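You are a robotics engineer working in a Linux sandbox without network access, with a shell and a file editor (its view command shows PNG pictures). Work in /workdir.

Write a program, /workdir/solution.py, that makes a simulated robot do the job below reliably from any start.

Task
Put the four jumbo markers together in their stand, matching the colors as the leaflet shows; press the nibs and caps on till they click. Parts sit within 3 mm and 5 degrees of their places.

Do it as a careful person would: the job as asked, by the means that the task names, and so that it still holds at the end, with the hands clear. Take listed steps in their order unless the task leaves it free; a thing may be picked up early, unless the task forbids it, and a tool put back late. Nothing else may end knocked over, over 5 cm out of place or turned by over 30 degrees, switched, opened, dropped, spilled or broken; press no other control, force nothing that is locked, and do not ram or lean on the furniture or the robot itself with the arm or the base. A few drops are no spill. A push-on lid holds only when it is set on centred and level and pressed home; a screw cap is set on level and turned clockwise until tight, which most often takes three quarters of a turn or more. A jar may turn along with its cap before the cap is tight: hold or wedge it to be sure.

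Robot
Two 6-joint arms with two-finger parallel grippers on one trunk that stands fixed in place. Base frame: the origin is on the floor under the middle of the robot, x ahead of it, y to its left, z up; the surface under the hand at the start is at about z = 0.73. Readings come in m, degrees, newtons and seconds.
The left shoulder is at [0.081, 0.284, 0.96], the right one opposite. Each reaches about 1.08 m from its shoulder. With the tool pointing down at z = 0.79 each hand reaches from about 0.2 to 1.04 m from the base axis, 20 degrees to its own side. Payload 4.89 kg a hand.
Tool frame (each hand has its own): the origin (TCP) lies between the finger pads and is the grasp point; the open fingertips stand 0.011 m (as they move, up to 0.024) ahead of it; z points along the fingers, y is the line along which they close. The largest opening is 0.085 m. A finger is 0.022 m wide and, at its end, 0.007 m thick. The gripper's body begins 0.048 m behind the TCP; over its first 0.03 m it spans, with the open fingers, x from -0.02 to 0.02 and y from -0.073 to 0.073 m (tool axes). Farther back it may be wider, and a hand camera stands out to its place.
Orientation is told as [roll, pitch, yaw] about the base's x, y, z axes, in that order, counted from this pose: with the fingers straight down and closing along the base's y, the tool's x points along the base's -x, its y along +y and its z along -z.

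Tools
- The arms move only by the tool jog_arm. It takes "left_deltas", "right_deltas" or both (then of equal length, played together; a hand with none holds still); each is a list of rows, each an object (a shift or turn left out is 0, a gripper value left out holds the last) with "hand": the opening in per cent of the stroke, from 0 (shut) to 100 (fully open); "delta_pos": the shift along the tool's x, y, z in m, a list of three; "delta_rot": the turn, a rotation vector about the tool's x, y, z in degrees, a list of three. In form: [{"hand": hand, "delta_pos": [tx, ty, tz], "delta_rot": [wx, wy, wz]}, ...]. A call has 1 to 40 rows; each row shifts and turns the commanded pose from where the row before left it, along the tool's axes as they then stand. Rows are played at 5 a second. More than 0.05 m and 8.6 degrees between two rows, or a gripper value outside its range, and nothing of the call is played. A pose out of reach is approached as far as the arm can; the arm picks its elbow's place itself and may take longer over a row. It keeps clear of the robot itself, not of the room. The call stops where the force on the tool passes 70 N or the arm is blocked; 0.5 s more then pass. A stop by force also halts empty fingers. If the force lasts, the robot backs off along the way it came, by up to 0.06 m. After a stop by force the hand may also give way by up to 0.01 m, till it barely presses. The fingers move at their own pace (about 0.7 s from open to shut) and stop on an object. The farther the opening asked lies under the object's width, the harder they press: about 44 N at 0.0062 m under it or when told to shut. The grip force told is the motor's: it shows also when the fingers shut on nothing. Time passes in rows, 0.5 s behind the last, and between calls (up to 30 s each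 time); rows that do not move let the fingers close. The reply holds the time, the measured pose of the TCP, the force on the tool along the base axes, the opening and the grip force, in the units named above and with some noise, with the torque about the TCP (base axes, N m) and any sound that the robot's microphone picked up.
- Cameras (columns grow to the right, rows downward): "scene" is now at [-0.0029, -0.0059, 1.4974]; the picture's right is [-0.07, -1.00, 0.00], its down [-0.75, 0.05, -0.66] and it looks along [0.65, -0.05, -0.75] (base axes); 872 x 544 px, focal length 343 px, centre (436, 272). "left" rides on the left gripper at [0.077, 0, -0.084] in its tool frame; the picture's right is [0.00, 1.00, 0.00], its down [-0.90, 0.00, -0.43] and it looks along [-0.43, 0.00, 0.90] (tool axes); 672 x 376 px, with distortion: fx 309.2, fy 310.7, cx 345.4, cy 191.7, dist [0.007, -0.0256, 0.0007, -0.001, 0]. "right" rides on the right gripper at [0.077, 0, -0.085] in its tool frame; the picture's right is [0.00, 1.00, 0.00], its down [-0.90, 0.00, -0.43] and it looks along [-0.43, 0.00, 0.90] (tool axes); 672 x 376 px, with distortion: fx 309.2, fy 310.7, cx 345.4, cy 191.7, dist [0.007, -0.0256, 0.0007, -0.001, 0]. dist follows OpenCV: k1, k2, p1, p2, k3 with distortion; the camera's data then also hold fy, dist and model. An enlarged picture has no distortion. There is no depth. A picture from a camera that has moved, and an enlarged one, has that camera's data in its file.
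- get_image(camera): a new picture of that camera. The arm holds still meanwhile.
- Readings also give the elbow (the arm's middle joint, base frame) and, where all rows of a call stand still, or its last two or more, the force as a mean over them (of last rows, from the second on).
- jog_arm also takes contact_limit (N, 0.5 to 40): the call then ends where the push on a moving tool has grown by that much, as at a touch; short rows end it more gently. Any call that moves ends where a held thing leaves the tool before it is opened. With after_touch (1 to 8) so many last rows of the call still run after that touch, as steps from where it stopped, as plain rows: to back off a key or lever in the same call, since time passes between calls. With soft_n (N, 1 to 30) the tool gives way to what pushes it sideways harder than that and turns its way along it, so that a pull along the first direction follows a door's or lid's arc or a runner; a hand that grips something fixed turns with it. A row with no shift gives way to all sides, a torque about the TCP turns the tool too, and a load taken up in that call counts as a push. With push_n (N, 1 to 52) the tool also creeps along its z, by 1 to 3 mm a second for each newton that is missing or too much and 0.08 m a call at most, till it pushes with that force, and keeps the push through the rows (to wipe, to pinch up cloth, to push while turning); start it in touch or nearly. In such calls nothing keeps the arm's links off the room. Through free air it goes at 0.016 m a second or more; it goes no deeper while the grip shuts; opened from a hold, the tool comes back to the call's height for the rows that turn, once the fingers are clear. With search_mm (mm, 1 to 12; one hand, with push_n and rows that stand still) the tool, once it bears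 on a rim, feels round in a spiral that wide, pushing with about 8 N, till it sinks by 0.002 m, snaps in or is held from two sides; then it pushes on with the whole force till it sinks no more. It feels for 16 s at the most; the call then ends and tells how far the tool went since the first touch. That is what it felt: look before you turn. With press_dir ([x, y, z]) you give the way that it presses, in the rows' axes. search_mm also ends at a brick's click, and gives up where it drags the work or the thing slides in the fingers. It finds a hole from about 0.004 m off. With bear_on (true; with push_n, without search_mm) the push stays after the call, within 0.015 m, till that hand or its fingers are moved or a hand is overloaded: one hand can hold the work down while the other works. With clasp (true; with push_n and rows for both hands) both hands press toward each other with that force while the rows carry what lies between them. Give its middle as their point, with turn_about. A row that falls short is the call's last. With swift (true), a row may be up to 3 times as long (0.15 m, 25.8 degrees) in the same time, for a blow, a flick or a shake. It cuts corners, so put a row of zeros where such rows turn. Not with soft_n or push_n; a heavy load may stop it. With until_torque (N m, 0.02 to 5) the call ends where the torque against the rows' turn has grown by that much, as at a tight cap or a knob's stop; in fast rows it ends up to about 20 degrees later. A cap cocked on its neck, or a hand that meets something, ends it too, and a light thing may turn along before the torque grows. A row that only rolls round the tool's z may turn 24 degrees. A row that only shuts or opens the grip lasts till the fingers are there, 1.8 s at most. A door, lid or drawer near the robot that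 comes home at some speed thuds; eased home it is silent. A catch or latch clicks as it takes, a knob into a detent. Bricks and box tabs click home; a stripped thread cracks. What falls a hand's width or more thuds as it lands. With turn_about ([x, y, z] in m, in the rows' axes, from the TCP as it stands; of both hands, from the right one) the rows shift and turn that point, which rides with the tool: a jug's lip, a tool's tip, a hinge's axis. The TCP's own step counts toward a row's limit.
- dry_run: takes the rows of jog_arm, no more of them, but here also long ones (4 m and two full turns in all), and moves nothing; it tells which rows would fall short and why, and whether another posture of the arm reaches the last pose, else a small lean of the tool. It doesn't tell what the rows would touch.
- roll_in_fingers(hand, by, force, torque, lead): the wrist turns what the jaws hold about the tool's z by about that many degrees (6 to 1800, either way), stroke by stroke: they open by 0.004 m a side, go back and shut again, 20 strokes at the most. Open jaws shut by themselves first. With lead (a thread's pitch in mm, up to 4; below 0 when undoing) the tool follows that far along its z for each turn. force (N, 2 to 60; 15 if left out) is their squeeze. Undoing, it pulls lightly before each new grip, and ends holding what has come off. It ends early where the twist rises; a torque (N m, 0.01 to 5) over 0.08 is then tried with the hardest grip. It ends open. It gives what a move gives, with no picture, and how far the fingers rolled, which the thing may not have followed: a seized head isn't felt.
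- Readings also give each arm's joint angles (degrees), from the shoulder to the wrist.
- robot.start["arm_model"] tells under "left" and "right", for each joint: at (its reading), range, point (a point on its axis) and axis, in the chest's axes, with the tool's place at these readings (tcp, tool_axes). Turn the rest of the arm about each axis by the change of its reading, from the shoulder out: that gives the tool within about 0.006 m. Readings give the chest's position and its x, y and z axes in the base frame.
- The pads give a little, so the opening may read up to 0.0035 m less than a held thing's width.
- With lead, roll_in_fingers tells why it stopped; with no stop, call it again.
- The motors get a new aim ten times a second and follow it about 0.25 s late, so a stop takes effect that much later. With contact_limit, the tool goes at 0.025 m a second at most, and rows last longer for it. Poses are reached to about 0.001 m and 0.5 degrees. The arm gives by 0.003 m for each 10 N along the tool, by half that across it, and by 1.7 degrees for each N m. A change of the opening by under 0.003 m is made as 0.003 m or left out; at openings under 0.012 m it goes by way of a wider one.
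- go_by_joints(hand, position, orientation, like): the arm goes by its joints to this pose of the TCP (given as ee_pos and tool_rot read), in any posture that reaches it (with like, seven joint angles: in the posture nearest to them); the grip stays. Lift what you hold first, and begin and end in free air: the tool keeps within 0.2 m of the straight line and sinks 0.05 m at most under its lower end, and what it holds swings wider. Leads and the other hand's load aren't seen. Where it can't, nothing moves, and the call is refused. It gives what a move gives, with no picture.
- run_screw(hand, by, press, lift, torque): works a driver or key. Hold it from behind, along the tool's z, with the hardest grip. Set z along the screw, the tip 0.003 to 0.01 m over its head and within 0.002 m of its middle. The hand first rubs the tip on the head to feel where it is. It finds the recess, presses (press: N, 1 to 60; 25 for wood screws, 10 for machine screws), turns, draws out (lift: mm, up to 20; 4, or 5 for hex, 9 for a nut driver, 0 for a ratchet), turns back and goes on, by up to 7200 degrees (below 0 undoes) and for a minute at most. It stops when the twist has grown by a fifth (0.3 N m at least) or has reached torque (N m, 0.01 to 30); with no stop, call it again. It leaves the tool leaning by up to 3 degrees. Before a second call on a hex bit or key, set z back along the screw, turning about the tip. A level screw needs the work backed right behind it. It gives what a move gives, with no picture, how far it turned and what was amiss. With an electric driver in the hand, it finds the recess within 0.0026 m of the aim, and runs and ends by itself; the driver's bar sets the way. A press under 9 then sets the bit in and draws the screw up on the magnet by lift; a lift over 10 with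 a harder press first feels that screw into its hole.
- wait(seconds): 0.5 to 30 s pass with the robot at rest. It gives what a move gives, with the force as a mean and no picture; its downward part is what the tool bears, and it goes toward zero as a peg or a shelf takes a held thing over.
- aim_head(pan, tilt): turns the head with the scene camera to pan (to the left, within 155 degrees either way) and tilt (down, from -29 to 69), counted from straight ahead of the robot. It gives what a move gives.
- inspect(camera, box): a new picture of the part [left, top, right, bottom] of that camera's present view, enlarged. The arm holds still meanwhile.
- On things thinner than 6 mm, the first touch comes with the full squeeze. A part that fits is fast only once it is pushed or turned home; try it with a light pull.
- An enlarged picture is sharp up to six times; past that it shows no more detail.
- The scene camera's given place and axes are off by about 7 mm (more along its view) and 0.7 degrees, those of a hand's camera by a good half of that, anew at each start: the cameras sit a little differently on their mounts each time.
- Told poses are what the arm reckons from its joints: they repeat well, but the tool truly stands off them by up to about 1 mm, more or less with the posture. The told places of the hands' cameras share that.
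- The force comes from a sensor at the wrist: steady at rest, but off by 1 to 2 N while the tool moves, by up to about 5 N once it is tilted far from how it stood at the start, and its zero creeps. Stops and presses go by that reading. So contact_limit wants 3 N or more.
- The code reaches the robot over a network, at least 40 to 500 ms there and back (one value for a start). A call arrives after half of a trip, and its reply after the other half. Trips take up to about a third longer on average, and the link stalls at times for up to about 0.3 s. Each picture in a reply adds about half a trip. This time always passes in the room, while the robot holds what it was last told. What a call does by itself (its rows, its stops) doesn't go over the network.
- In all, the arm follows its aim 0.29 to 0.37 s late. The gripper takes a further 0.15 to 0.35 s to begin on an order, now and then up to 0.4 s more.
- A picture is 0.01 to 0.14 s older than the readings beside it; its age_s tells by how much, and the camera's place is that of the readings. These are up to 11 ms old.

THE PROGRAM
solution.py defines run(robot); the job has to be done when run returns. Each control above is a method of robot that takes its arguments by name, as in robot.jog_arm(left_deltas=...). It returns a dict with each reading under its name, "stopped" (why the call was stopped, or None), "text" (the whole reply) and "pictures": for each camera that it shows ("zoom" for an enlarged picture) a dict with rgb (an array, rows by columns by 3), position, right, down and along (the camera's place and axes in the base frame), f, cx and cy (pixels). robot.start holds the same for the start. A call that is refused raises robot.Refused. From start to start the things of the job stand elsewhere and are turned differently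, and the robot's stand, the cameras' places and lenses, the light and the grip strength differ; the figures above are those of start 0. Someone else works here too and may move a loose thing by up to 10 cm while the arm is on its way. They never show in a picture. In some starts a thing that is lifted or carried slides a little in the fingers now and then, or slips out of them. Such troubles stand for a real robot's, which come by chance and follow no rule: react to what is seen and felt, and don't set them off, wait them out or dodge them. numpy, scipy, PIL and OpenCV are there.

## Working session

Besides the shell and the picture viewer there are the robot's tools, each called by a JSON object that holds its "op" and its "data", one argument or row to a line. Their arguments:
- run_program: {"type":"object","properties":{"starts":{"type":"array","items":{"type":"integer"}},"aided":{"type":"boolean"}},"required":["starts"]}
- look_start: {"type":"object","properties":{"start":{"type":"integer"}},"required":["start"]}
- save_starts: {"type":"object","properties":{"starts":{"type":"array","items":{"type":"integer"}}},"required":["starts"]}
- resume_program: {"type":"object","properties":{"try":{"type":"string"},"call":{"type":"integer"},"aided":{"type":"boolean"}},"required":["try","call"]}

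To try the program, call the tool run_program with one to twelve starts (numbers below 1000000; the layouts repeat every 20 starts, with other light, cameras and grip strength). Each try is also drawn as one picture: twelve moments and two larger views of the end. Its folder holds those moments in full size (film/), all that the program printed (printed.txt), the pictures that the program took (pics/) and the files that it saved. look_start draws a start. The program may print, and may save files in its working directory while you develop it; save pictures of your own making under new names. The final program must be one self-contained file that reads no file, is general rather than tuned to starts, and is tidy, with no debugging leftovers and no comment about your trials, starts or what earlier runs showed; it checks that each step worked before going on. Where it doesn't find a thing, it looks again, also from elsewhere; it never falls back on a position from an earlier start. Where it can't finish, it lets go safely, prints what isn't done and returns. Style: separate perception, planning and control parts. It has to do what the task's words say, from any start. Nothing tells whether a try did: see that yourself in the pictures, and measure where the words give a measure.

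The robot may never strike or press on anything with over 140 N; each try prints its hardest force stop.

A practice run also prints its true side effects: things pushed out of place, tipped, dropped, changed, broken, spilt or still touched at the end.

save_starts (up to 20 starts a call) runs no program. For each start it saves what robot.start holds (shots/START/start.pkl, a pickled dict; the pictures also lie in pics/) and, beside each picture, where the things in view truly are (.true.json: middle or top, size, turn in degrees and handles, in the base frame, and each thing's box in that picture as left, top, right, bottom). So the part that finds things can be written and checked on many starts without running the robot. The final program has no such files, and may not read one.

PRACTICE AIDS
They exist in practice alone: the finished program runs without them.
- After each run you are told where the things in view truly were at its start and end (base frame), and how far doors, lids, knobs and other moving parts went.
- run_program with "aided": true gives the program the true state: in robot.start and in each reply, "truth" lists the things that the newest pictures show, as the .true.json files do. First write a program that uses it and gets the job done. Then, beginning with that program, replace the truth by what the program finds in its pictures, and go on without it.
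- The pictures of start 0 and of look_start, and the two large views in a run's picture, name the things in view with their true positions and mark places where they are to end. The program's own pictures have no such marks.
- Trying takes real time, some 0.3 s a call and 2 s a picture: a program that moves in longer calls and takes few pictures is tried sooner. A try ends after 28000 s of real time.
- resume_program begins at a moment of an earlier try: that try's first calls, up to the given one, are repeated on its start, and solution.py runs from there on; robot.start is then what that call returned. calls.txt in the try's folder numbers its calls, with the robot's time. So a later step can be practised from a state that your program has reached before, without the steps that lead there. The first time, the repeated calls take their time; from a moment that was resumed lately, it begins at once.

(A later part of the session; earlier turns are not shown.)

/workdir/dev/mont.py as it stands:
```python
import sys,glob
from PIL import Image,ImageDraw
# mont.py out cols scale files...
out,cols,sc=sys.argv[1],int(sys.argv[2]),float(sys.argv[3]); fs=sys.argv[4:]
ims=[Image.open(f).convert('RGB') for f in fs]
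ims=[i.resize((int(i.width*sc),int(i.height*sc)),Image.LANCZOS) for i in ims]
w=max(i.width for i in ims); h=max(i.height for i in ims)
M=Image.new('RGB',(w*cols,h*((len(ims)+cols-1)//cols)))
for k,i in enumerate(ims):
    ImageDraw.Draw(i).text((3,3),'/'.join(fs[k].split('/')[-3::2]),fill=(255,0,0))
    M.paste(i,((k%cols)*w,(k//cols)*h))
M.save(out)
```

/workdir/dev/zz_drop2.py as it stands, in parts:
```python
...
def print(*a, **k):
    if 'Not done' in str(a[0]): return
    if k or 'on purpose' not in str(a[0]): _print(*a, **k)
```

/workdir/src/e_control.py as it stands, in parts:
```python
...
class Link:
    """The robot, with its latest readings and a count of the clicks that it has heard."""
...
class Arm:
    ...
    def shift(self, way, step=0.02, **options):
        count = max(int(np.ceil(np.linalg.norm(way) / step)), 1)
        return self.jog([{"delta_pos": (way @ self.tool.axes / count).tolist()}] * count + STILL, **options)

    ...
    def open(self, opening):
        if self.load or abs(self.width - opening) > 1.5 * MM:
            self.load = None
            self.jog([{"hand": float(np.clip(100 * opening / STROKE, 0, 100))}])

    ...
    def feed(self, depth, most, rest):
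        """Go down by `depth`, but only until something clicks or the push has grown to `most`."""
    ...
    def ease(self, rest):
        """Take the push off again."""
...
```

{"op": "resume_program", "data": {
  "try": "025_start416",
  "call": 1050,
  "aided": true
}}

```text
start 416: the program ran to its end; ended at 1524 s after 20 calls; force stops 0; side effects: jm cap yellow is still touched; picture: runs/026_start416/film.png
truly, at the start (base frame, m): pink jumbo barrel middle [0.635, 0.228, 0.789], turned -90.0 degrees; pink ink core middle [0.635, -0.374, 0.791], turned -90.0 degrees; yellow jumbo barrel middle [0.635, 0.116, 0.789], turned -90.0 degrees; yellow ink core middle [0.635, -0.206, 0.791], turned -90.0 degrees; green jumbo barrel middle [0.635, 0.284, 0.789], turned -90.0 degrees; green ink core middle [0.635, -0.318, 0.791], turned -90.0 degrees; blue jumbo barrel middle [0.635, 0.172, 0.789], turned -90.0 degrees; blue ink core middle [0.635, -0.262, 0.791], turned -90.0 degrees; pink jumbo nib middle [0.685, 0.302, 0.757], turned 74.0 degrees; pink jumbo cap middle [0.433, -0.183, 0.757], turned -118.0 degrees; yellow jumbo nib middle [0.423, 0.279, 0.757], turned 68.0 degrees; yellow jumbo cap middle [0.439, -0.323, 0.757], turned 45.0 degrees; green jumbo nib middle [0.534, 0.352, 0.74], turned 158.0 degrees; green jumbo cap middle [0.426, -0.365, 0.757], turned -117.0 degrees; blue jumbo nib middle [0.667, 0.21, 0.757], turned 123.0 degrees; blue jumbo cap middle [0.554, -0.279, 0.757], turned -46.0 degrees
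truly, at the end (base frame, m): pink jumbo barrel middle [0.566, 0.039, 0.794], turned -90.0 degrees; yellow jumbo barrel middle [0.566, -0.016, 0.794], turned -90.0 degrees; yellow ink core middle [0.566, -0.016, 0.803], turned -90.0 degrees; green jumbo barrel middle [0.565, -0.073, 0.794], turned -90.0 degrees; blue jumbo barrel middle [0.566, -0.13, 0.794], turned -90.0 degrees; blue ink core middle [0.565, -0.129, 0.804], turned -89.0 degrees; pink jumbo nib middle [0.566, 0.039, 0.854], turned -170.0 degrees; pink jumbo cap middle [0.566, 0.039, 0.871], turned 165.0 degrees; yellow jumbo nib middle [0.568, -0.016, 0.853], turned -172.0 degrees; yellow jumbo cap middle [0.568, -0.015, 0.872], turned -167.0 degrees; green jumbo nib middle [0.565, -0.073, 0.854], turned -48.0 degrees; green jumbo cap middle [0.565, -0.073, 0.871], turned 170.0 degrees; blue jumbo nib middle [0.566, -0.13, 0.854], turned -171.0 degrees; blue jumbo cap middle [0.566, -0.13, 0.871], turned 168.0 degrees; beech marker stand middle [0.565, -0.045, 0.762], turned -90.0 degrees; jumbo marker board middle [0.54, -0.045, 0.751], turned -90.0 degrees
start right [ 0.5674 -0.0162  0.9424] [ 0.1  0.  -0.4] F [1.  1.3 0.2] T [-0.19  0.1   0.03] w 0.0 None 
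touch right [ 0.5677 -0.0162  0.9139] [ 0.1  0.  -0.4] F [0.6 1.2 1.8] T [-0.17  0.07  0.04] w 0.0 stopped in row 12 (right hand): the force on the tool changed by as much as was asked; the commanded pose now lies on the row's line, as far along as the tool got 
0 right [ 0.5678 -0.0161  0.9138] [ 0.1  0.  -0.4] F [0.6 1.3 4.6] T [-0.18  0.09  0.05] w 0.0 None 
1 right [ 0.5674 -0.0165  0.9137] [ 0.2 -0.1 -0.4] F [0.9 1.3 6.3] T [-0.18  0.13  0.04] w 0.0 None 
2 right [ 0.5681 -0.0161  0.9136] [ 0.2 -0.1 -0.4] F [0.5 1.3 8.8] T [-0.19  0.15  0.04] w 0.0 None 
3 right [ 0.5682 -0.0161  0.9135] [ 0.2 -0.1 -0.4] F [ 0.2  1.5 12.7] T [-0.21  0.14  0.03] w 0.0 None 
4 right [ 0.568  -0.0165  0.9134] [ 0.3 -0.2 -0.4] F [ 0.4  1.5 15. ] T [-0.2   0.14  0.03] w 0.0 None 
5 right [ 0.5679 -0.0158  0.9133] [ 0.3 -0.2 -0.4] F [ 0.2  1.3 18.9] T [-0.2   0.15  0.04] w 0.0 None 
6 right [ 0.568  -0.016   0.9133] [ 0.3 -0.3 -0.4] F [ 0.3  1.5 21.2] T [-0.22  0.17  0.04] w 0.0 None 
7 right [ 0.5682 -0.0161  0.9132] [ 0.3 -0.3 -0.4] F [ 0.2  1.6 23.1] T [-0.21  0.21  0.04] w 0.0 None 
8 right [ 0.5686 -0.0161  0.9132] [ 0.4 -0.3 -0.4] F [-0.5  1.2 27.3] T [-0.16  0.17  0.04] w 0.0 None 
9 right [ 0.569  -0.0159  0.9131] [ 0.4 -0.3 -0.4] F [-0.5  1.4 29.4] T [-0.21  0.24  0.04] w 0.0 None 
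10 right [ 0.5687 -0.0156  0.9131] [ 0.5 -0.4 -0.4] F [-0.5  1.9 33.5] T [-0.27  0.23  0.04] w 0.0 None 
11 right [ 0.5692 -0.0151  0.9129] [ 0.5 -0.4 -0.4] F [-0.7  1.  35.8] T [-0.17  0.29  0.03] w 0.0 None 
12 right [ 0.5692 -0.0154  0.9129] [ 0.5 -0.4 -0.4] F [-0.9  1.4 39.8] T [-0.2   0.29  0.04] w 0.0 None 
13 right [ 0.5692 -0.0148  0.9129] [ 0.5 -0.5 -0.4] F [-1.2  1.2 41.8] T [-0.2   0.28  0.04] w 0.0 None
```

```bash
cd /workdir; cat > solution.py <<'EOF'
import numpy as np
def run(robot):
    def show(r, tag):
        h = "right"
        print(tag, np.round(r[h + "_ee_pos"], 4), np.round(r[h + "_tool_rot"], 1), "F", np.round(r[h + "_ft_force"], 1), "T", np.round(r[h + "_torque"], 2), "w", r[h + "_width"], "STOP" if r.get("stopped") else "", "SNAP" if "heard" in r.get("text", "") else "")
    def truth(tag):
        r = robot.get_image(camera="right")
        for t in r["truth"]:
            if "yellow" in str(t.get("name", t)): print("   ", tag, t)
    def j(rows, tag, **k):
        r = robot.jog_arm(right_deltas=rows, **k); show(r, tag); return r
    truth("before")
    j([{"delta_pos": [0, 0, 0.003]}] * 14, "touch", contact_limit=4.5)
    j([{"delta_pos": [0, 0, 0.002]}] * 8 + [{}, {}], "press")
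    for d in ([1.5, 0], [1.5, 0], [1.5, 0], [-1.5, 0], [0, 1.5], [0, -1.5], [0, -1.5], [0, -1.5], [0, 3]):
        r = j([{"delta_pos": [d[0] / 1000, d[1] / 1000, 0]}, {}, {}], f"side {d}")
        if "heard" in r["text"]: break
    truth("wiggled")
    j([{"delta_pos": [0, 0, -0.004]}] * 8 + [{}, {}], "up")
    truth("after")
EOF
```

```text
(no output)
```

{"op": "resume_program", "data": {
  "try": "025_start416",
  "call": 1050,
  "aided": true
}}

```text
start 416: the program ran to its end; ended at 1522 s after 15 calls; force stops 0; side effects: none; picture: runs/027_start416/film.png
truly, at the start (base frame, m): pink jumbo barrel middle [0.635, 0.228, 0.789], turned -90.0 degrees; pink ink core middle [0.635, -0.374, 0.791], turned -90.0 degrees; yellow jumbo barrel middle [0.635, 0.116, 0.789], turned -90.0 degrees; yellow ink core middle [0.635, -0.206, 0.791], turned -90.0 degrees; green jumbo barrel middle [0.635, 0.284, 0.789], turned -90.0 degrees; green ink core middle [0.635, -0.318, 0.791], turned -90.0 degrees; blue jumbo barrel middle [0.635, 0.172, 0.789], turned -90.0 degrees; blue ink core middle [0.635, -0.262, 0.791], turned -90.0 degrees; pink jumbo nib middle [0.685, 0.302, 0.757], turned 74.0 degrees; pink jumbo cap middle [0.433, -0.183, 0.757], turned -118.0 degrees; yellow jumbo nib middle [0.423, 0.279, 0.757], turned 68.0 degrees; yellow jumbo cap middle [0.439, -0.323, 0.757], turned 45.0 degrees; green jumbo nib middle [0.534, 0.352, 0.74], turned 158.0 degrees; green jumbo cap middle [0.426, -0.365, 0.757], turned -117.0 degrees; blue jumbo nib middle [0.667, 0.21, 0.757], turned 123.0 degrees; blue jumbo cap middle [0.554, -0.279, 0.757], turned -46.0 degrees
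truly, at the end (base frame, m): pink jumbo barrel middle [0.566, 0.039, 0.794], turned -90.0 degrees; yellow jumbo barrel middle [0.566, -0.017, 0.794], turned -90.0 degrees; green jumbo barrel middle [0.565, -0.073, 0.794], turned -90.0 degrees; blue jumbo barrel middle [0.566, -0.13, 0.794], turned -90.0 degrees; pink jumbo nib middle [0.566, 0.039, 0.854], turned -170.0 degrees; pink jumbo cap middle [0.566, 0.039, 0.871], turned 165.0 degrees; yellow jumbo nib middle [0.566, -0.017, 0.854], turned -172.0 degrees; yellow jumbo cap middle [0.566, -0.017, 0.872], turned -167.0 degrees; green jumbo nib middle [0.565, -0.073, 0.854], turned -48.0 degrees; green jumbo cap middle [0.565, -0.073, 0.871], turned 170.0 degrees; blue jumbo nib middle [0.566, -0.13, 0.854], turned -171.0 degrees; blue jumbo cap middle [0.566, -0.13, 0.871], turned 168.0 degrees; beech marker stand middle [0.565, -0.045, 0.762], turned -90.0 degrees; jumbo marker board middle [0.54, -0.045, 0.751], turned -90.0 degrees; jumbo marker leaflet middle [0.841, -0.024, 0.863], turned -98.0 degrees
ellow jumbo nib', 'centre': [0.566, -0.017, 0.854], 'size': [0.02, 0.02, 0.048], 'yaw': -172.0, 'tilt': 0, 'foot_top_z': [0.83, 0.878]}
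    before {'name': 'yellow jumbo cap', 'centre': [0.566, -0.017, 0.872], 'size': [0.02, 0.02, 0.034], 'yaw': -167.0, 'tilt': 0, 'foot_top_z': [0.855, 0.889]}
touch [ 0.5679 -0.016   0.9137] [ 0.1  0.  -0.4] F [0.7 1.4 2. ] T [-0.2   0.08  0.04] w 0.0 STOP 
press [ 0.5689 -0.0157  0.9132] [ 0.4 -0.3 -0.4] F [-0.3  1.9 31.6] T [-0.26  0.29  0.03] w 0.0  
side [1.5, 0] [ 0.568  -0.0156  0.9133] [ 0.4 -0.5 -0.4] F [ 0.7  1.4 31.5] T [-0.21  0.26  0.04] w 0.0  
side [1.5, 0] [ 0.5667 -0.0153  0.9131] [ 0.4 -0.6 -0.4] F [ 0.8  1.5 31.5] T [-0.24  0.18  0.03] w 0.0  
side [1.5, 0] [ 0.565  -0.0151  0.913 ] [ 0.4 -0.8 -0.4] F [ 1.   1.3 31.4] T [-0.24  0.06  0.04] w 0.0  
side [-1.5, 0] [ 0.5666 -0.0153  0.913 ] [ 0.4 -0.6 -0.4] F [ 0.8  0.9 31.4] T [-0.16  0.16  0.03] w 0.0  
side [0, 1.5] [ 0.5664 -0.0144  0.9129] [ 0.4 -0.6 -0.4] F [ 0.5  0.7 31.1] T [-0.18  0.13  0.03] w 0.0  
side [0, -1.5] [ 0.5667 -0.0153  0.9131] [ 0.4 -0.6 -0.4] F [ 0.6  1.4 31.4] T [-0.21  0.14  0.02] w 0.0  
side [0, -1.5] [ 0.5664 -0.0172  0.913 ] [ 0.5 -0.6 -0.4] F [ 0.6  1.4 31.5] T [-0.17  0.17  0.02] w 0.0  
side [0, -1.5] [ 0.5665 -0.0183  0.9127] [ 0.5 -0.6 -0.4] F [ 0.4  1.6 31.3] T [-0.17  0.13  0.04] w 0.0  
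side [0, 3] [ 0.5665 -0.0153  0.913 ] [ 0.4 -0.6 -0.4] F [ 0.4  1.1 31.1] T [-0.17  0.11  0.03] w 0.0  
    wiggled {'name': 'yellow jumbo barrel', 'centre': [0.566, -0.017, 0.794], 'size': [0.02, 0.02, 0.085], 'yaw': -90.0, 'tilt': 1, 'foot_top_z': [0.751, 0.837]}
    wiggled {'name': 'yellow jumbo nib', 'centre': [0.565, -0.016, 0.853], 'size': [0.02, 0.02, 0.048], 'yaw': -172.0, 'tilt': 1, 'foot_top_z': [0.829, 0.878]}
    wiggled {'name': 'yellow jumbo cap', 'centre': [0.566, -0.016, 0.872], 'size': [0.02, 0.02, 0.034], 'yaw': -167.0, 'tilt': 1, 'foot_top_z': [0.855, 0.889]}
up [ 0.5642 -0.0166  0.9297] [ 0.1  0.  -0.4] F [ 1.1  1.4 -0.2] T [-0.19  0.14  0.01] w 0.0  
    after {'name': 'yellow jumbo barrel', 'centre': [0.566, -0.017, 0.794], 'size': [0.02, 0.02, 0.085], 'yaw': -90.0, 'tilt': 0, 'foot_top_z': [0.752, 0.837]}
    after {'name': 'yellow jumbo nib', 'centre': [0.566, -0.017, 0.854], 'size': [0.02, 0.02, 0.048], 'yaw': -172.0, 'tilt': 0, 'foot_top_z': [0.83, 0.878]}
    after {'name': 'yellow jumbo cap', 'centre': [0.566, -0.017, 0.872], 'size': [0.02, 0.02, 0.034], 'yaw': -167.0, 'tilt': 0, 'foot_top_z': [0.855, 0.889]}
```

```bash
cd /workdir; cat > solution.py <<'EOF'
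import numpy as np
def run(robot):
    def show(r, tag):
        h = "right"
        print(tag, np.round(r[h + "_ee_pos"], 4), np.round(r[h + "_tool_rot"], 1), "F", np.round(r[h + "_ft_force"], 1), "T", np.round(r[h + "_torque"], 2), "w", r[h + "_width"], "STOP" if r.get("stopped") else "", "SNAP" if "heard" in r.get("text", "") else "")
    def truth(tag):
        r = robot.get_image(camera="right")
        print("   ", tag, [(t["name"][-6:], t["foot_top_z"], t["yaw"], t["tilt"]) for t in r["truth"] if "yellow" in t["name"]])
    def j(rows, tag, **k):
        r = robot.jog_arm(right_deltas=rows, **k); show(r, tag); return r
    def top_press(n):
        j([{"hand": 40}], "open")
        j([{"delta_pos": [0, 0, -0.02]}] * 3 + [{}, {}], "up")
        j([{"hand": 0}], "shut")
        j([{"delta_pos": [0, 0, 0.003]}] * 14, "touch", contact_limit=4.5)
        for k in range(n):
            r = j([{"delta_pos": [0, 0, 0.003]}, {}, {}], "press")
            if "heard" in r["text"]: break
        j([{"delta_pos": [0, 0, -0.005]}] * 8 + [{}, {}], "up")
        truth("pressed")
    j([{"hand": 40}], "open")
    j([{"delta_pos": [0.0014, -0.0008, 0]}] + [{"delta_pos": [0, 0, 0.00625]}] * 10 + [{}, {}], "down", contact_limit=4.5)
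    j([{"hand": 0}], "shut")
    truth("gripped")
    for k in range(3):
        j([{"delta_pos": [0, 0, -0.003]}, {}, {}], "lift")
        truth("lifted")
    for k in range(7):
        r = j([{"delta_pos": [0, 0, 0.003]}, {}, {}], "down")
        if "heard" in r["text"]: break
    truth("down")
    j([{"delta_pos": [0, 0, -0.003]}] * 3 + [{}, {}], "ease")
    top_press(7)
EOF
```

```text
(no output)
```

{"op": "resume_program", "data": {
  "try": "025_start416",
  "call": 1050,
  "aided": true
}}

```text
start 416: the program ran to its end; ended at 1544 s after 32 calls; force stops 0; side effects: none; picture: runs/028_start416/film.png
truly, at the start (base frame, m): pink jumbo barrel middle [0.635, 0.228, 0.789], turned -90.0 degrees; pink ink core middle [0.635, -0.374, 0.791], turned -90.0 degrees; yellow jumbo barrel middle [0.635, 0.116, 0.789], turned -90.0 degrees; yellow ink core middle [0.635, -0.206, 0.791], turned -90.0 degrees; green jumbo barrel middle [0.635, 0.284, 0.789], turned -90.0 degrees; green ink core middle [0.635, -0.318, 0.791], turned -90.0 degrees; blue jumbo barrel middle [0.635, 0.172, 0.789], turned -90.0 degrees; blue ink core middle [0.635, -0.262, 0.791], turned -90.0 degrees; pink jumbo nib middle [0.685, 0.302, 0.757], turned 74.0 degrees; pink jumbo cap middle [0.433, -0.183, 0.757], turned -118.0 degrees; yellow jumbo nib middle [0.423, 0.279, 0.757], turned 68.0 degrees; yellow jumbo cap middle [0.439, -0.323, 0.757], turned 45.0 degrees; green jumbo nib middle [0.534, 0.352, 0.74], turned 158.0 degrees; green jumbo cap middle [0.426, -0.365, 0.757], turned -117.0 degrees; blue jumbo nib middle [0.667, 0.21, 0.757], turned 123.0 degrees; blue jumbo cap middle [0.554, -0.279, 0.757], turned -46.0 degrees
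truly, at the end (base frame, m): pink jumbo barrel middle [0.566, 0.039, 0.794], turned -90.0 degrees; yellow jumbo barrel middle [0.566, -0.017, 0.794], turned -90.0 degrees; green jumbo barrel middle [0.565, -0.073, 0.794], turned -90.0 degrees; blue jumbo barrel middle [0.566, -0.13, 0.794], turned -90.0 degrees; pink jumbo nib middle [0.566, 0.039, 0.854], turned -170.0 degrees; pink jumbo cap middle [0.566, 0.039, 0.871], turned 165.0 degrees; yellow jumbo nib middle [0.566, -0.017, 0.854], turned -172.0 degrees; yellow jumbo cap middle [0.566, -0.017, 0.872], turned -167.0 degrees; green jumbo nib middle [0.565, -0.073, 0.854], turned -48.0 degrees; green jumbo cap middle [0.565, -0.073, 0.871], turned 170.0 degrees; blue jumbo nib middle [0.566, -0.13, 0.854], turned -171.0 degrees; blue jumbo cap middle [0.566, -0.13, 0.871], turned 168.0 degrees; beech marker stand middle [0.565, -0.045, 0.762], turned -90.0 degrees; jumbo marker board middle [0.54, -0.045, 0.751], turned -90.0 degrees; jumbo marker leaflet middle [0.841, -0.024, 0.863], turned -98.0 degrees
0.758, 0.843], -90.0, 0), ('bo nib', [0.836, 0.884], -172.0, 0), ('bo cap', [0.861, 0.895], -167.0, 0)]
lift [ 0.5663 -0.017   0.8888] [0.1 0.  0.1] F [1.  1.4 0. ] T [-0.21  0.11  0.  ] w 0.0196  
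    lifted [('barrel', [0.761, 0.846], -90.0, 0), ('bo nib', [0.839, 0.887], -172.0, 0), ('bo cap', [0.865, 0.899], -167.0, 0)]
down [ 0.5663 -0.0174  0.8855] [0.1 0.  0.1] F [ 0.9  1.5 -0.2] T [-0.21  0.11  0.02] w 0.0196  
down [ 0.5663 -0.0173  0.8823] [0.1 0.  0.1] F [ 0.8  1.3 -0.2] T [-0.2   0.1   0.05] w 0.0196  
down [ 0.5664 -0.0172  0.8796] [0.1 0.  0.1] F [0.6 1.4 0.4] T [-0.2   0.09  0.03] w 0.0196  
down [ 0.5665 -0.017   0.8794] [0.1 0.  0.1] F [0.5 1.3 4.6] T [-0.22  0.15  0.03] w 0.0196  
down [ 0.5668 -0.0167  0.8793] [0.1 0.  0.1] F [-0.5  1.1 11.2] T [-0.29  0.24  0.03] w 0.0196  
down [ 0.5666 -0.017   0.8791] [ 0.2 -0.1  0.1] F [-0.6  1.5 17.2] T [-0.29  0.25  0.04] w 0.0196  
down [ 0.5665 -0.0165  0.8789] [ 0.1 -0.2  0.1] F [-0.9  0.3 23.9] T [-0.31  0.31  0.04] w 0.0196  
    down [('barrel', [0.751, 0.837], -90.0, 0), ('bo nib', [0.83, 0.878], -172.0, 0), ('bo cap', [0.855, 0.889], -167.0, 0)]
ease [ 0.5663 -0.017   0.8792] [0.2 0.  0.1] F [0.5 1.8 5. ] T [-0.27  0.15  0.04] w 0.0196  
open [ 0.5663 -0.017   0.8793] [0.1 0.  0.1] F [1.1 1.8 0.3] T [-0.25  0.14  0.04] w 0.0344  
up [ 0.5659 -0.0174  0.9368] [0.1 0.  0.1] F [ 0.9  1.5 -0.2] T [-0.22  0.11  0.01] w 0.0344  
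shut [ 0.5659 -0.0174  0.9368] [0.1 0.  0.1] F [ 0.9  1.5 -0.2] T [-0.2   0.1   0.02] w 0.0  
touch [ 0.5664 -0.0169  0.9139] [0.1 0.  0.1] F [0.6 1.2 2. ] T [-0.17  0.07  0.04] w 0.0 STOP 
press [ 0.5666 -0.0168  0.9137] [0.2 0.  0.1] F [1.  1.3 6.6] T [-0.19  0.15  0.04] w 0.0  
press [ 0.5667 -0.017   0.9135] [ 0.2 -0.1  0.1] F [ 0.5  1.4 13.1] T [-0.2   0.15  0.03] w 0.0  
press [ 0.5665 -0.0173  0.9132] [ 0.3 -0.3  0.1] F [ 0.2  1.6 18.9] T [-0.21  0.12  0.03] w 0.0  
press [ 0.5668 -0.0164  0.9132] [ 0.3 -0.3  0.1] F [ 0.   1.1 23.2] T [-0.2   0.14  0.03] w 0.0  
press [ 0.5672 -0.0164  0.9131] [ 0.4 -0.4  0.1] F [-0.5  1.2 29.5] T [-0.22  0.17  0.02] w 0.0  
press [ 0.5679 -0.0161  0.9132] [ 0.5 -0.4  0.1] F [-0.7  1.3 35.9] T [-0.24  0.27  0.03] w 0.0  
press [ 0.5679 -0.0156  0.9128] [ 0.5 -0.5  0.1] F [-0.9  1.  41.9] T [-0.24  0.29  0.03] w 0.0  
up [ 0.5656 -0.0176  0.9326] [0.1 0.  0.1] F [0.8 2.  0.3] T [-0.3   0.08  0.02] w 0.0  
    pressed [('barrel', [0.752, 0.837], -90.0, 0), ('bo nib', [0.83, 0.878], -172.0, 0), ('bo cap', [0.855, 0.889], -167.0, 0)]
```

```bash
cd /workdir; P=runs/025_start416/pics; python dev/mont.py /tmp/m.png 4 0.5 $P/{694,697,718,721,726,729,733,742,744,763,766,769,772,776,786,788,810,813,817,820}_zoom.png; sed -n 670,775p runs/025_start416/calls.txt | awk '{printf "%s:%s:%s ", $1, $2, substr($4,1,3)}'
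```

```text
670:957.3:jog 671:957.4:ins 672:957.5:dry 673:962.3:jog 674:962.4:ins 675:962.9:dry 676:964.9:jog 677:968.3:jog 678:968.5:ins 679:969.9:jog 680:971.3:jog 681:972.7:jog 682:976.1:jog 683:977.6:jog 684:979.4:jog 685:979.5:dry 686:984.7:jog 687:984.8:ins 688:986.5:jog 689:986.5:ins 690:988.0:jog 691:989.1:wai 692:990.2:wai 693:991.3:wai 694:995.0:jog 695:996.4:jog 696:997.8:jog 697:999.1:jog 698:1000.5:jog 699:1001.9:jog 700:1003.2:jog 701:1004.6:jog 702:1006.0:jog 703:1007.8:jog 704:1007.9:dry 705:1010.1:jog 706:1011.8:jog 707:1011.9:ins 708:1012.0:dry 709:1014.8:jog 710:1014.9:ins 711:1015.2:dry 712:1018.6:jog 713:1018.7:ins 714:1018.8:dry 715:1023.0:jog 716:1023.1:ins 717:1023.6:dry 718:1025.2:jog 719:1030.2:jog 720:1030.3:ins 721:1031.8:jog 722:1033.2:jog 723:1034.5:jog 724:1037.7:jog 725:1039.3:jog 726:1041.2:jog 727:1041.3:dry 728:1045.3:jog 729:1045.3:ins 730:1047.2:jog 731:1047.3:ins 732:1048.8:jog 733:1050.2:jog 734:1051.5:jog 735:1052.6:wai 736:1053.7:wai 737:1054.8:wai 738:1058.5:jog 739:1059.9:jog 740:1061.2:jog 741:1062.6:jog 742:1064.0:jog 743:1065.3:jog 744:1066.7:jog 745:1068.2:jog 746:1069.6:jog 747:1070.9:jog 748:1072.3:jog 749:1074.1:jog 750:1074.2:dry 751:1076.4:jog 752:1078.1:jog 753:1078.2:ins 754:1078.4:dry 755:1081.4:jog 756:1081.5:ins 757:1084.3:jog 758:1084.5:dry 759:1088.2:jog 760:1088.3:ins 761:1088.5:dry 762:1092.7:jog 763:1092.8:ins 764:1093.4:dry 765:1095.0:jog 766:1101.2:jog 767:1101.2:ins 768:1102.7:jog 769:1104.0:jog 770:1105.4:jog 771:1108.8:jog 772:1110.4:jog 773:1112.3:jog 774:1112.4:dry 775:1117.6:jog 
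```

View /tmp/m.png

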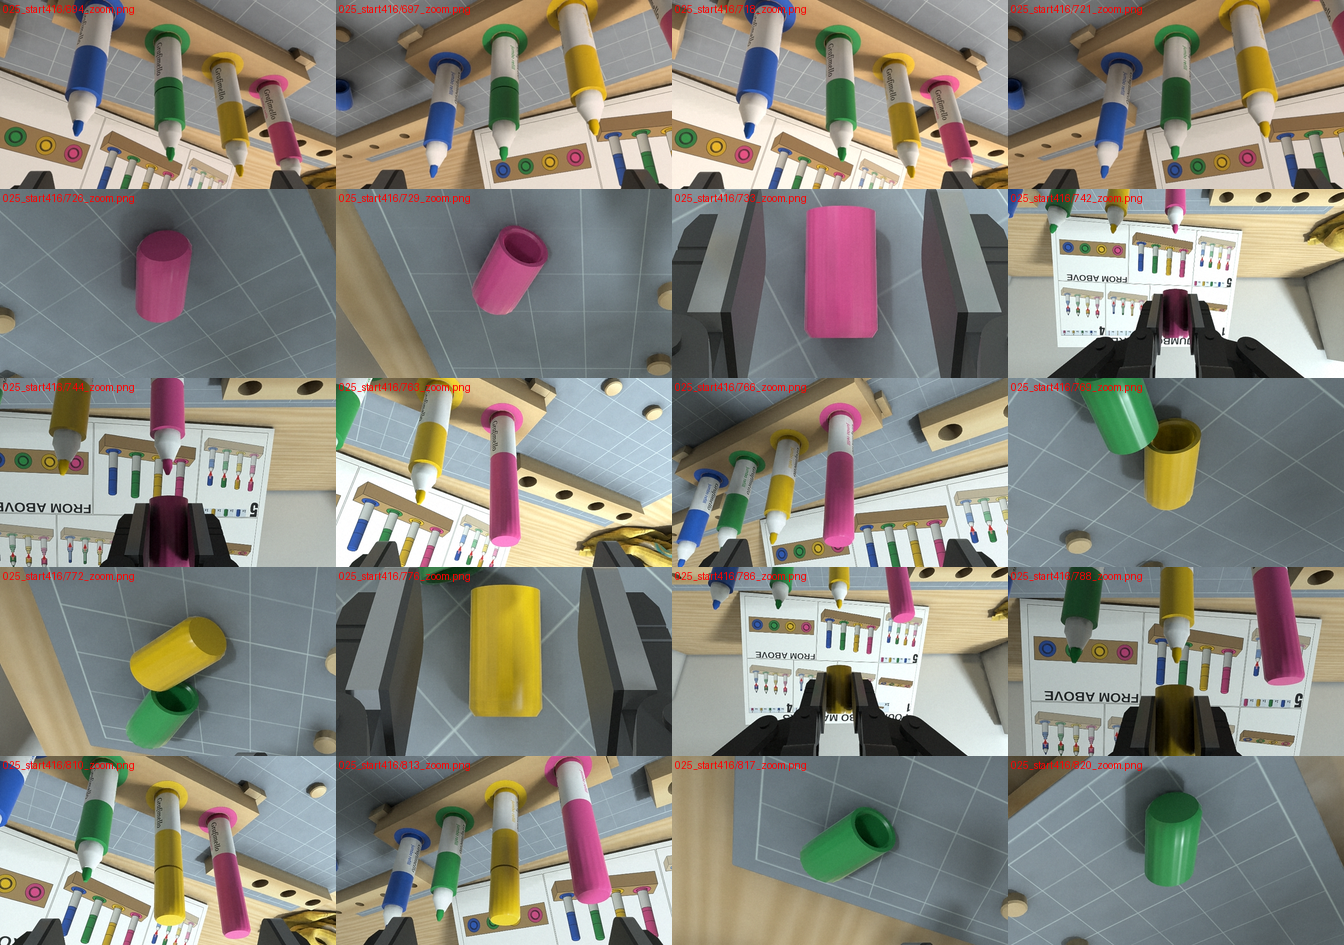

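```bash
cd /workdir; cat src/*.py > solution.py; cat >> solution.py <<'EOF'


def run(robot):
    link = Link(robot)
    real = link.call
    def call(control, **k):
        r = real(control, **k)
        if control == "jog_arm":
            h = "right"
            rows = k["right_deltas"]
            print(np.round(np.sum([x.get("delta_pos", [0, 0, 0]) for x in rows], axis=0) * 1000, 1), np.round(r[h + "_ee_pos"], 4), np.round(r[h + "_tool_rot"], 1), "F", np.round(r[h + "_ft_force"], 1), "T", np.round(r[h + "_torque"], 2), "w", r[h + "_width"], "STOP" if r.get("stopped") else "", re.findall("heard:.*", r["text"]))
            p = robot.get_image(camera="right")
            print("      ", [(t["name"][-6:], t["centre"], t["tilt"]) for t in p["truth"] if "yellow" in t["name"]])
        return r
    link.call = call
    p = robot.get_image(camera="right")
    link.robot = type("R", (), {"start": p, "Refused": robot.Refused, "jog_arm": staticmethod(robot.jog_arm), "wait": staticmethod(robot.wait)})
    link.readings = robot.wait(seconds=0.5)
    arm = Arm(link, "right")
    rest = arm.force
    arm.feed(0.0255, LIGHT_PUSH, rest)
    print("entered")
    arm.feed(0.004, HOLD_PUSH, rest)
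    print("fed")
    arm.shift(0 * UP)
    arm.ease(rest)
    arm.open(0.034)
    arm.shift(0.05 * UP)
EOF
```

```text
(no output)
```

{"op": "resume_program", "data": {
  "try": "025_start416",
  "call": 737,
  "aided": true
}}

```text
start 416: the program ran to its end; ended at 1079 s after 28 calls; force stops 0; side effects: none; picture: runs/029_start416/film.png
truly, at the start (base frame, m): pink jumbo barrel middle [0.635, 0.228, 0.789], turned -90.0 degrees; pink ink core middle [0.635, -0.374, 0.791], turned -90.0 degrees; yellow jumbo barrel middle [0.635, 0.116, 0.789], turned -90.0 degrees; yellow ink core middle [0.635, -0.206, 0.791], turned -90.0 degrees; green jumbo barrel middle [0.635, 0.284, 0.789], turned -90.0 degrees; green ink core middle [0.635, -0.318, 0.791], turned -90.0 degrees; blue jumbo barrel middle [0.635, 0.172, 0.789], turned -90.0 degrees; blue ink core middle [0.635, -0.262, 0.791], turned -90.0 degrees; pink jumbo nib middle [0.685, 0.302, 0.757], turned 74.0 degrees; pink jumbo cap middle [0.433, -0.183, 0.757], turned -118.0 degrees; yellow jumbo nib middle [0.423, 0.279, 0.757], turned 68.0 degrees; yellow jumbo cap middle [0.439, -0.323, 0.757], turned 45.0 degrees; green jumbo nib middle [0.534, 0.352, 0.74], turned 158.0 degrees; green jumbo cap middle [0.426, -0.365, 0.757], turned -117.0 degrees; blue jumbo nib middle [0.667, 0.21, 0.757], turned 123.0 degrees; blue jumbo cap middle [0.554, -0.279, 0.757], turned -46.0 degrees
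truly, at the end (base frame, m): pink jumbo barrel middle [0.565, 0.039, 0.794], turned -90.0 degrees; yellow jumbo barrel middle [0.564, -0.017, 0.794], turned -90.0 degrees; yellow ink core middle [0.564, -0.017, 0.804], turned -89.0 degrees; green jumbo barrel middle [0.564, -0.073, 0.794], turned -90.0 degrees; blue jumbo barrel middle [0.565, -0.13, 0.794], turned -90.0 degrees; blue ink core middle [0.564, -0.129, 0.804], turned -89.0 degrees; pink jumbo nib middle [0.565, 0.039, 0.854], turned -170.0 degrees; pink jumbo cap middle [0.565, 0.039, 0.871], turned 165.0 degrees; yellow jumbo nib middle [0.564, -0.017, 0.854], turned -171.0 degrees; yellow jumbo cap middle [0.564, -0.017, 0.871], turned -167.0 degrees; green jumbo nib middle [0.564, -0.073, 0.854], turned -48.0 degrees; green jumbo cap middle [0.427, -0.366, 0.757], turned -29.0 degrees; blue jumbo nib middle [0.565, -0.13, 0.854], turned -171.0 degrees; blue jumbo cap middle [0.555, -0.277, 0.757], turned 42.0 degrees; beech marker stand middle [0.565, -0.045, 0.762], turned -90.0 degrees; jumbo marker board middle [0.54, -0.045, 0.751], turned -90.0 degrees
72  0.8835] [  0.7 -45.9  -0.5] F [-1.1  1.  13.9] T [-0.08 -0.31 -0.04] w 0.0196  []
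       [('barrel', [0.564, -0.017, 0.794], 0), ('k core', [0.564, -0.017, 0.804], 0), ('bo nib', [0.564, -0.017, 0.854], 0), ('bo cap', [0.564, -0.017, 0.872], 1)]
[0.8 0.  0.9] [ 0.5477 -0.0168  0.8833] [  0.8 -46.   -0.5] F [-0.8  0.8 15.9] T [-0.08 -0.3  -0.02] w 0.0196  []
       [('barrel', [0.565, -0.017, 0.794], 0), ('k core', [0.564, -0.017, 0.804], 0), ('bo nib', [0.565, -0.017, 0.854], 0), ('bo cap', [0.564, -0.017, 0.872], 1)]
[ 0.7 -0.2  0.7] [ 0.5477 -0.0172  0.8825] [  0.6 -45.9  -0.4] F [-1.3  0.5 17.2] T [-0.16 -0.2  -0.04] w 0.0196  ['heard: snap']
       [('barrel', [0.565, -0.017, 0.794], 0), ('k core', [0.564, -0.017, 0.804], 0), ('bo nib', [0.565, -0.017, 0.854], 0), ('bo cap', [0.564, -0.017, 0.871], 1)]
fed
[0. 0. 0.] [ 0.5478 -0.0172  0.8825] [  0.6 -46.   -0.4] F [-1.   0.5 17.4] T [-0.13 -0.18 -0.03] w 0.0196  []
       [('barrel', [0.565, -0.017, 0.794], 0), ('k core', [0.564, -0.017, 0.804], 0), ('bo nib', [0.565, -0.017, 0.854], 0), ('bo cap', [0.564, -0.017, 0.871], 1)]
[-2.9 -0.  -2.8] [ 0.5478 -0.0176  0.8826] [  0.6 -45.6  -0.4] F [-0.4  1.  10.5] T [-0.08 -0.15 -0.01] w 0.0196  []
       [('barrel', [0.565, -0.017, 0.794], 0), ('k core', [0.564, -0.017, 0.804], 0), ('bo nib', [0.564, -0.017, 0.854], 0), ('bo cap', [0.564, -0.017, 0.871], 0)]
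[-2.3  0.2 -2.2] [ 0.548  -0.0174  0.8829] [  0.5 -45.4  -0.3] F [-0.4  0.8  4.6] T [-0.05 -0.12  0.01] w 0.0196  []
       [('barrel', [0.565, -0.017, 0.794], 0), ('k core', [0.564, -0.017, 0.804], 0), ('bo nib', [0.564, -0.017, 0.854], 0), ('bo cap', [0.564, -0.017, 0.871], 0)]
[-0.8  0.1 -0.9] [ 0.5482 -0.0173  0.8831] [  0.4 -45.2  -0.2] F [-0.1  1.   1.7] T [-0.07 -0.04 -0.03] w 0.0196  []
       [('barrel', [0.564, -0.017, 0.794], 0), ('k core', [0.564, -0.017, 0.804], 0), ('bo nib', [0.564, -0.017, 0.854], 0), ('bo cap', [0.564, -0.017, 0.871], 0)]
[0 0 0] [ 0.5482 -0.0173  0.8831] [  0.4 -45.2  -0.2] F [-1.   0.7  1.4] T [-0.05 -0.04  0.01] w 0.0344  []
       [('barrel', [0.564, -0.017, 0.794], 0), ('k core', [0.564, -0.017, 0.804], 0), ('bo nib', [0.564, -0.017, 0.854], 0), ('bo cap', [0.564, -0.017, 0.871], 0)]
[-35.5   0.2 -35.2] [ 0.548  -0.0172  0.9329] [  0.4 -45.2  -0.2] F [-0.6  0.6  0.9] T [-0.06 -0.09  0.02] w 0.0344  []
       [('barrel', [0.564, -0.017, 0.794], 0), ('k core', [0.564, -0.017, 0.804], 0), ('bo nib', [0.564, -0.017, 0.854], 0), ('bo cap', [0.564, -0.017, 0.871], 0)]
```

```bash
cd /workdir; cat $(ls -d runs/*_start416 | tail -1)/printed.txt
```

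```text
[18.1 -0.1 18. ] [ 0.5479 -0.0173  0.8845] [  0.4 -45.2  -0.2] F [-0.9  0.9  1. ] T [-0.07 -0.11 -0.01] w 0.0196  []
       [('barrel', [0.564, -0.017, 0.794], 0), ('k core', [0.564, -0.017, 0.804], 0), ('bo nib', [0.564, -0.017, 0.854], 0), ('bo cap', [0.564, -0.017, 0.873], 0)]
entered
[ 2.9 -0.   2.8] [ 0.5479 -0.0171  0.8843] [  0.4 -45.2  -0.2] F [-0.7  0.5  2.8] T [-0.05 -0.05  0.  ] w 0.0196 STOP []
       [('barrel', [0.564, -0.017, 0.794], 0), ('k core', [0.564, -0.017, 0.804], 0), ('bo nib', [0.564, -0.017, 0.854], 0), ('bo cap', [0.564, -0.017, 0.872], 0)]
[ 1.8 -0.   1.8] [ 0.5478 -0.017   0.884 ] [  0.5 -45.5  -0.3] F [-1.1  0.7  7.7] T [-0.08 -0.16 -0.01] w 0.0196  []
       [('barrel', [0.564, -0.017, 0.794], 0), ('k core', [0.564, -0.017, 0.804], 0), ('bo nib', [0.564, -0.017, 0.854], 0), ('bo cap', [0.564, -0.017, 0.872], 1)]
[ 1.8 -0.1  1.8] [ 0.5478 -0.0167  0.8837] [  0.6 -45.7  -0.4] F [-1.2  0.7 12.3] T [-0.08 -0.23 -0.01] w 0.0196  []
       [('barrel', [0.564, -0.017, 0.794], 0), ('k core', [0.564, -0.017, 0.804], 0), ('bo nib', [0.564, -0.017, 0.854], 0), ('bo cap', [0.564, -0.017, 0.872], 1)]
[ 1.3 -0.2  1.2] [ 0.5477 -0.0172  0.8835] [  0.7 -45.9  -0.5] F [-1.1  1.  13.9] T [-0.08 -0.31 -0.04] w 0.0196  []
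       [('barrel', [0.564, -0.017, 0.794], 0), ('k core', [0.564, -0.017, 0.804], 0), ('bo nib', [0.564, -0.017, 0.854], 0), ('bo cap', [0.564, -0.017, 0.872], 1)]
[0.8 0.  0.9] [ 0.5477 -0.0168  0.8833] [  0.8 -46.   -0.5] F [-0.8  0.8 15.9] T [-0.08 -0.3  -0.02] w 0.0196  []
       [('barrel', [0.565, -0.017, 0.794], 0), ('k core', [0.564, -0.017, 0.804], 0), ('bo nib', [0.565, -0.017, 0.854], 0), ('bo cap', [0.564, -0.017, 0.872], 1)]
[ 0.7 -0.2  0.7] [ 0.5477 -0.0172  0.8825] [  0.6 -45.9  -0.4] F [-1.3  0.5 17.2] T [-0.16 -0.2  -0.04] w 0.0196  ['heard: snap']
       [('barrel', [0.565, -0.017, 0.794], 0), ('k core', [0.564, -0.017, 0.804], 0), ('bo nib', [0.565, -0.017, 0.854], 0), ('bo cap', [0.564, -0.017, 0.871], 1)]
fed
[0. 0. 0.] [ 0.5478 -0.0172  0.8825] [  0.6 -46.   -0.4] F [-1.   0.5 17.4] T [-0.13 -0.18 -0.03] w 0.0196  []
       [('barrel', [0.565, -0.017, 0.794], 0), ('k core', [0.564, -0.017, 0.804], 0), ('bo nib', [0.565, -0.017, 0.854], 0), ('bo cap', [0.564, -0.017, 0.871], 1)]
[-2.9 -0.  -2.8] [ 0.5478 -0.0176  0.8826] [  0.6 -45.6  -0.4] F [-0.4  1.  10.5] T [-0.08 -0.15 -0.01] w 0.0196  []
       [('barrel', [0.565, -0.017, 0.794], 0), ('k core', [0.564, -0.017, 0.804], 0), ('bo nib', [0.564, -0.017, 0.854], 0), ('bo cap', [0.564, -0.017, 0.871], 0)]
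[-2.3  0.2 -2.2] [ 0.548  -0.0174  0.8829] [  0.5 -45.4  -0.3] F [-0.4  0.8  4.6] T [-0.05 -0.12  0.01] w 0.0196  []
       [('barrel', [0.565, -0.017, 0.794], 0), ('k core', [0.564, -0.017, 0.804], 0), ('bo nib', [0.564, -0.017, 0.854], 0), ('bo cap', [0.564, -0.017, 0.871], 0)]
[-0.8  0.1 -0.9] [ 0.5482 -0.0173  0.8831] [  0.4 -45.2  -0.2] F [-0.1  1.   1.7] T [-0.07 -0.04 -0.03] w 0.0196  []
       [('barrel', [0.564, -0.017, 0.794], 0), ('k core', [0.564, -0.017, 0.804], 0), ('bo nib', [0.564, -0.017, 0.854], 0), ('bo cap', [0.564, -0.017, 0.871], 0)]
[0 0 0] [ 0.5482 -0.0173  0.8831] [  0.4 -45.2  -0.2] F [-1.   0.7  1.4] T [-0.05 -0.04  0.01] w 0.0344  []
       [('barrel', [0.564, -0.017, 0.794], 0), ('k core', [0.564, -0.017, 0.804], 0), ('bo nib', [0.564, -0.017, 0.854], 0), ('bo cap', [0.564, -0.017, 0.871], 0)]
[-35.5   0.2 -35.2] [ 0.548  -0.0172  0.9329] [  0.4 -45.2  -0.2] F [-0.6  0.6  0.9] T [-0.06 -0.09  0.02] w 0.0344  []
       [('barrel', [0.564, -0.017, 0.794], 0), ('k core', [0.564, -0.017, 0.804], 0), ('bo nib', [0.564, -0.017, 0.854], 0), ('bo cap', [0.564, -0.017, 0.871], 0)]
```

```bash
cd /workdir; cat > solution.py <<'EOF'
import numpy as np, re
def run(robot):
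    r = robot.start; h = "right"
    print(np.round(r[h + "_ee_pos"], 4), np.round(r[h + "_tool_rot"], 1), "F", np.round(r[h + "_ft_force"], 1), "T", np.round(r[h + "_torque"], 2), "w", r[h + "_width"], "STOP" if r.get("stopped") else "", re.findall("heard:.*", r["text"]))
    for k in range(2):
        p = robot.get_image(camera="right")
        print("      ", [(t["name"][-6:], t["foot_top_z"], t["tilt"]) for t in p["truth"] if "yellow" in t["name"]], re.findall("heard:.*", p["text"]))
        r = robot.wait(seconds=0.5)
        print(np.round(r[h + "_ee_pos"], 4), "F", np.round(r[h + "_ft_force"], 1), re.findall("heard:.*", r["text"]))
EOF
```

```text
(no output)
```

{"op": "resume_program", "data": {
  "try": "025_start416",
  "call": 744,
  "aided": true
}}

```text
start 416: the program ran to its end; ended at 1069 s after 4 calls; force stops 0; side effects: jm cap yellow is still touched; picture: runs/030_start416/film.png
truly, at the start (base frame, m): pink jumbo barrel middle [0.635, 0.228, 0.789], turned -90.0 degrees; pink ink core middle [0.635, -0.374, 0.791], turned -90.0 degrees; yellow jumbo barrel middle [0.635, 0.116, 0.789], turned -90.0 degrees; yellow ink core middle [0.635, -0.206, 0.791], turned -90.0 degrees; green jumbo barrel middle [0.635, 0.284, 0.789], turned -90.0 degrees; green ink core middle [0.635, -0.318, 0.791], turned -90.0 degrees; blue jumbo barrel middle [0.635, 0.172, 0.789], turned -90.0 degrees; blue ink core middle [0.635, -0.262, 0.791], turned -90.0 degrees; pink jumbo nib middle [0.685, 0.302, 0.757], turned 74.0 degrees; pink jumbo cap middle [0.433, -0.183, 0.757], turned -118.0 degrees; yellow jumbo nib middle [0.423, 0.279, 0.757], turned 68.0 degrees; yellow jumbo cap middle [0.439, -0.323, 0.757], turned 45.0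 degrees; green jumbo nib middle [0.534, 0.352, 0.74], turned 158.0 degrees; green jumbo cap middle [0.426, -0.365, 0.757], turned -117.0 degrees; blue jumbo nib middle [0.667, 0.21, 0.757], turned 123.0 degrees; blue jumbo cap middle [0.554, -0.279, 0.757], turned -46.0 degrees
truly, at the end (base frame, m): pink jumbo barrel middle [0.565, 0.039, 0.794], turned -90.0 degrees; yellow jumbo barrel middle [0.565, -0.017, 0.794], turned -90.0 degrees; green jumbo barrel middle [0.564, -0.073, 0.794], turned -90.0 degrees; blue jumbo barrel middle [0.565, -0.13, 0.794], turned -90.0 degrees; pink jumbo nib middle [0.565, 0.039, 0.854], turned -170.0 degrees; pink jumbo cap middle [0.565, 0.039, 0.871], turned 165.0 degrees; yellow jumbo nib middle [0.565, -0.017, 0.854], turned -172.0 degrees; yellow jumbo cap middle [0.565, -0.017, 0.872], turned -167.0 degrees; green jumbo nib middle [0.564, -0.073, 0.854], turned -48.0 degrees; green jumbo cap middle [0.427, -0.366, 0.757], turned -29.0 degrees; blue jumbo nib middle [0.565, -0.13, 0.854], turned -171.0 degrees; beech marker stand middle [0.565, -0.045, 0.762], turned -90.0 degrees; jumbo marker board middle [0.54, -0.045, 0.751], turned -90.0 degrees; jumbo marker leaflet middle [0.841, -0.024, 0.863], turned -98.0 degrees
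[ 0.5482 -0.0171  0.8832] [  0.8 -46.1  -0.6] F [-0.7  0.9 17.7] T [-0.07 -0.3   0.03] w 0.0196  []
       [('barrel', [0.752, 0.837], 0), ('bo nib', [0.83, 0.878], 0), ('bo cap', [0.854, 0.889], 1)] []
[ 0.5482 -0.0171  0.8832] F [-0.8  0.9 17.7] []
       [('barrel', [0.752, 0.837], 0), ('bo nib', [0.83, 0.878], 0), ('bo cap', [0.854, 0.889], 1)] []
[ 0.5482 -0.0171  0.8832] F [-0.7  0.9 17.9] []
```

{"op": "resume_program", "data": {
  "try": "025_start416",
  "call": 745,
  "aided": true
}}

```text
start 416: the program ran to its end; ended at 1071 s after 4 calls; force stops 0; side effects: jm cap yellow is still touched; picture: runs/031_start416/film.png
truly, at the start (base frame, m): pink jumbo barrel middle [0.635, 0.228, 0.789], turned -90.0 degrees; pink ink core middle [0.635, -0.374, 0.791], turned -90.0 degrees; yellow jumbo barrel middle [0.635, 0.116, 0.789], turned -90.0 degrees; yellow ink core middle [0.635, -0.206, 0.791], turned -90.0 degrees; green jumbo barrel middle [0.635, 0.284, 0.789], turned -90.0 degrees; green ink core middle [0.635, -0.318, 0.791], turned -90.0 degrees; blue jumbo barrel middle [0.635, 0.172, 0.789], turned -90.0 degrees; blue ink core middle [0.635, -0.262, 0.791], turned -90.0 degrees; pink jumbo nib middle [0.685, 0.302, 0.757], turned 74.0 degrees; pink jumbo cap middle [0.433, -0.183, 0.757], turned -118.0 degrees; yellow jumbo nib middle [0.423, 0.279, 0.757], turned 68.0 degrees; yellow jumbo cap middle [0.439, -0.323, 0.757], turned 45.0 degrees; green jumbo nib middle [0.534, 0.352, 0.74], turned 158.0 degrees; green jumbo cap middle [0.426, -0.365, 0.757], turned -117.0 degrees; blue jumbo nib middle [0.667, 0.21, 0.757], turned 123.0 degrees; blue jumbo cap middle [0.554, -0.279, 0.757], turned -46.0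 degrees
truly, at the end (base frame, m): pink jumbo barrel middle [0.565, 0.039, 0.794], turned -90.0 degrees; yellow jumbo barrel middle [0.565, -0.017, 0.794], turned -90.0 degrees; green jumbo barrel middle [0.564, -0.073, 0.794], turned -90.0 degrees; blue jumbo barrel middle [0.565, -0.13, 0.794], turned -90.0 degrees; pink jumbo nib middle [0.565, 0.039, 0.854], turned -170.0 degrees; pink jumbo cap middle [0.565, 0.039, 0.871], turned 165.0 degrees; yellow jumbo nib middle [0.565, -0.017, 0.854], turned -172.0 degrees; yellow jumbo cap middle [0.565, -0.017, 0.872], turned -167.0 degrees; green jumbo nib middle [0.564, -0.073, 0.854], turned -48.0 degrees; green jumbo cap middle [0.427, -0.366, 0.757], turned -29.0 degrees; blue jumbo nib middle [0.565, -0.13, 0.854], turned -171.0 degrees; beech marker stand middle [0.565, -0.045, 0.762], turned -90.0 degrees; jumbo marker board middle [0.54, -0.045, 0.751], turned -90.0 degrees; jumbo marker leaflet middle [0.841, -0.024, 0.863], turned -98.0 degrees
[ 0.5481 -0.0168  0.8837] [  0.6 -45.7  -0.4] F [-0.5  1.  11.8] T [-0.13 -0.1  -0.02] w 0.0196  []
       [('barrel', [0.752, 0.837], 0), ('bo nib', [0.83, 0.878], 0), ('bo cap', [0.855, 0.889], 1)] []
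[ 0.5481 -0.0168  0.8837] F [-0.7  0.7 11.8] []
       [('barrel', [0.752, 0.837], 0), ('bo nib', [0.83, 0.878], 0), ('bo cap', [0.855, 0.889], 1)] []
[ 0.5482 -0.0168  0.8837] F [-0.5  0.8 11.8] []
```

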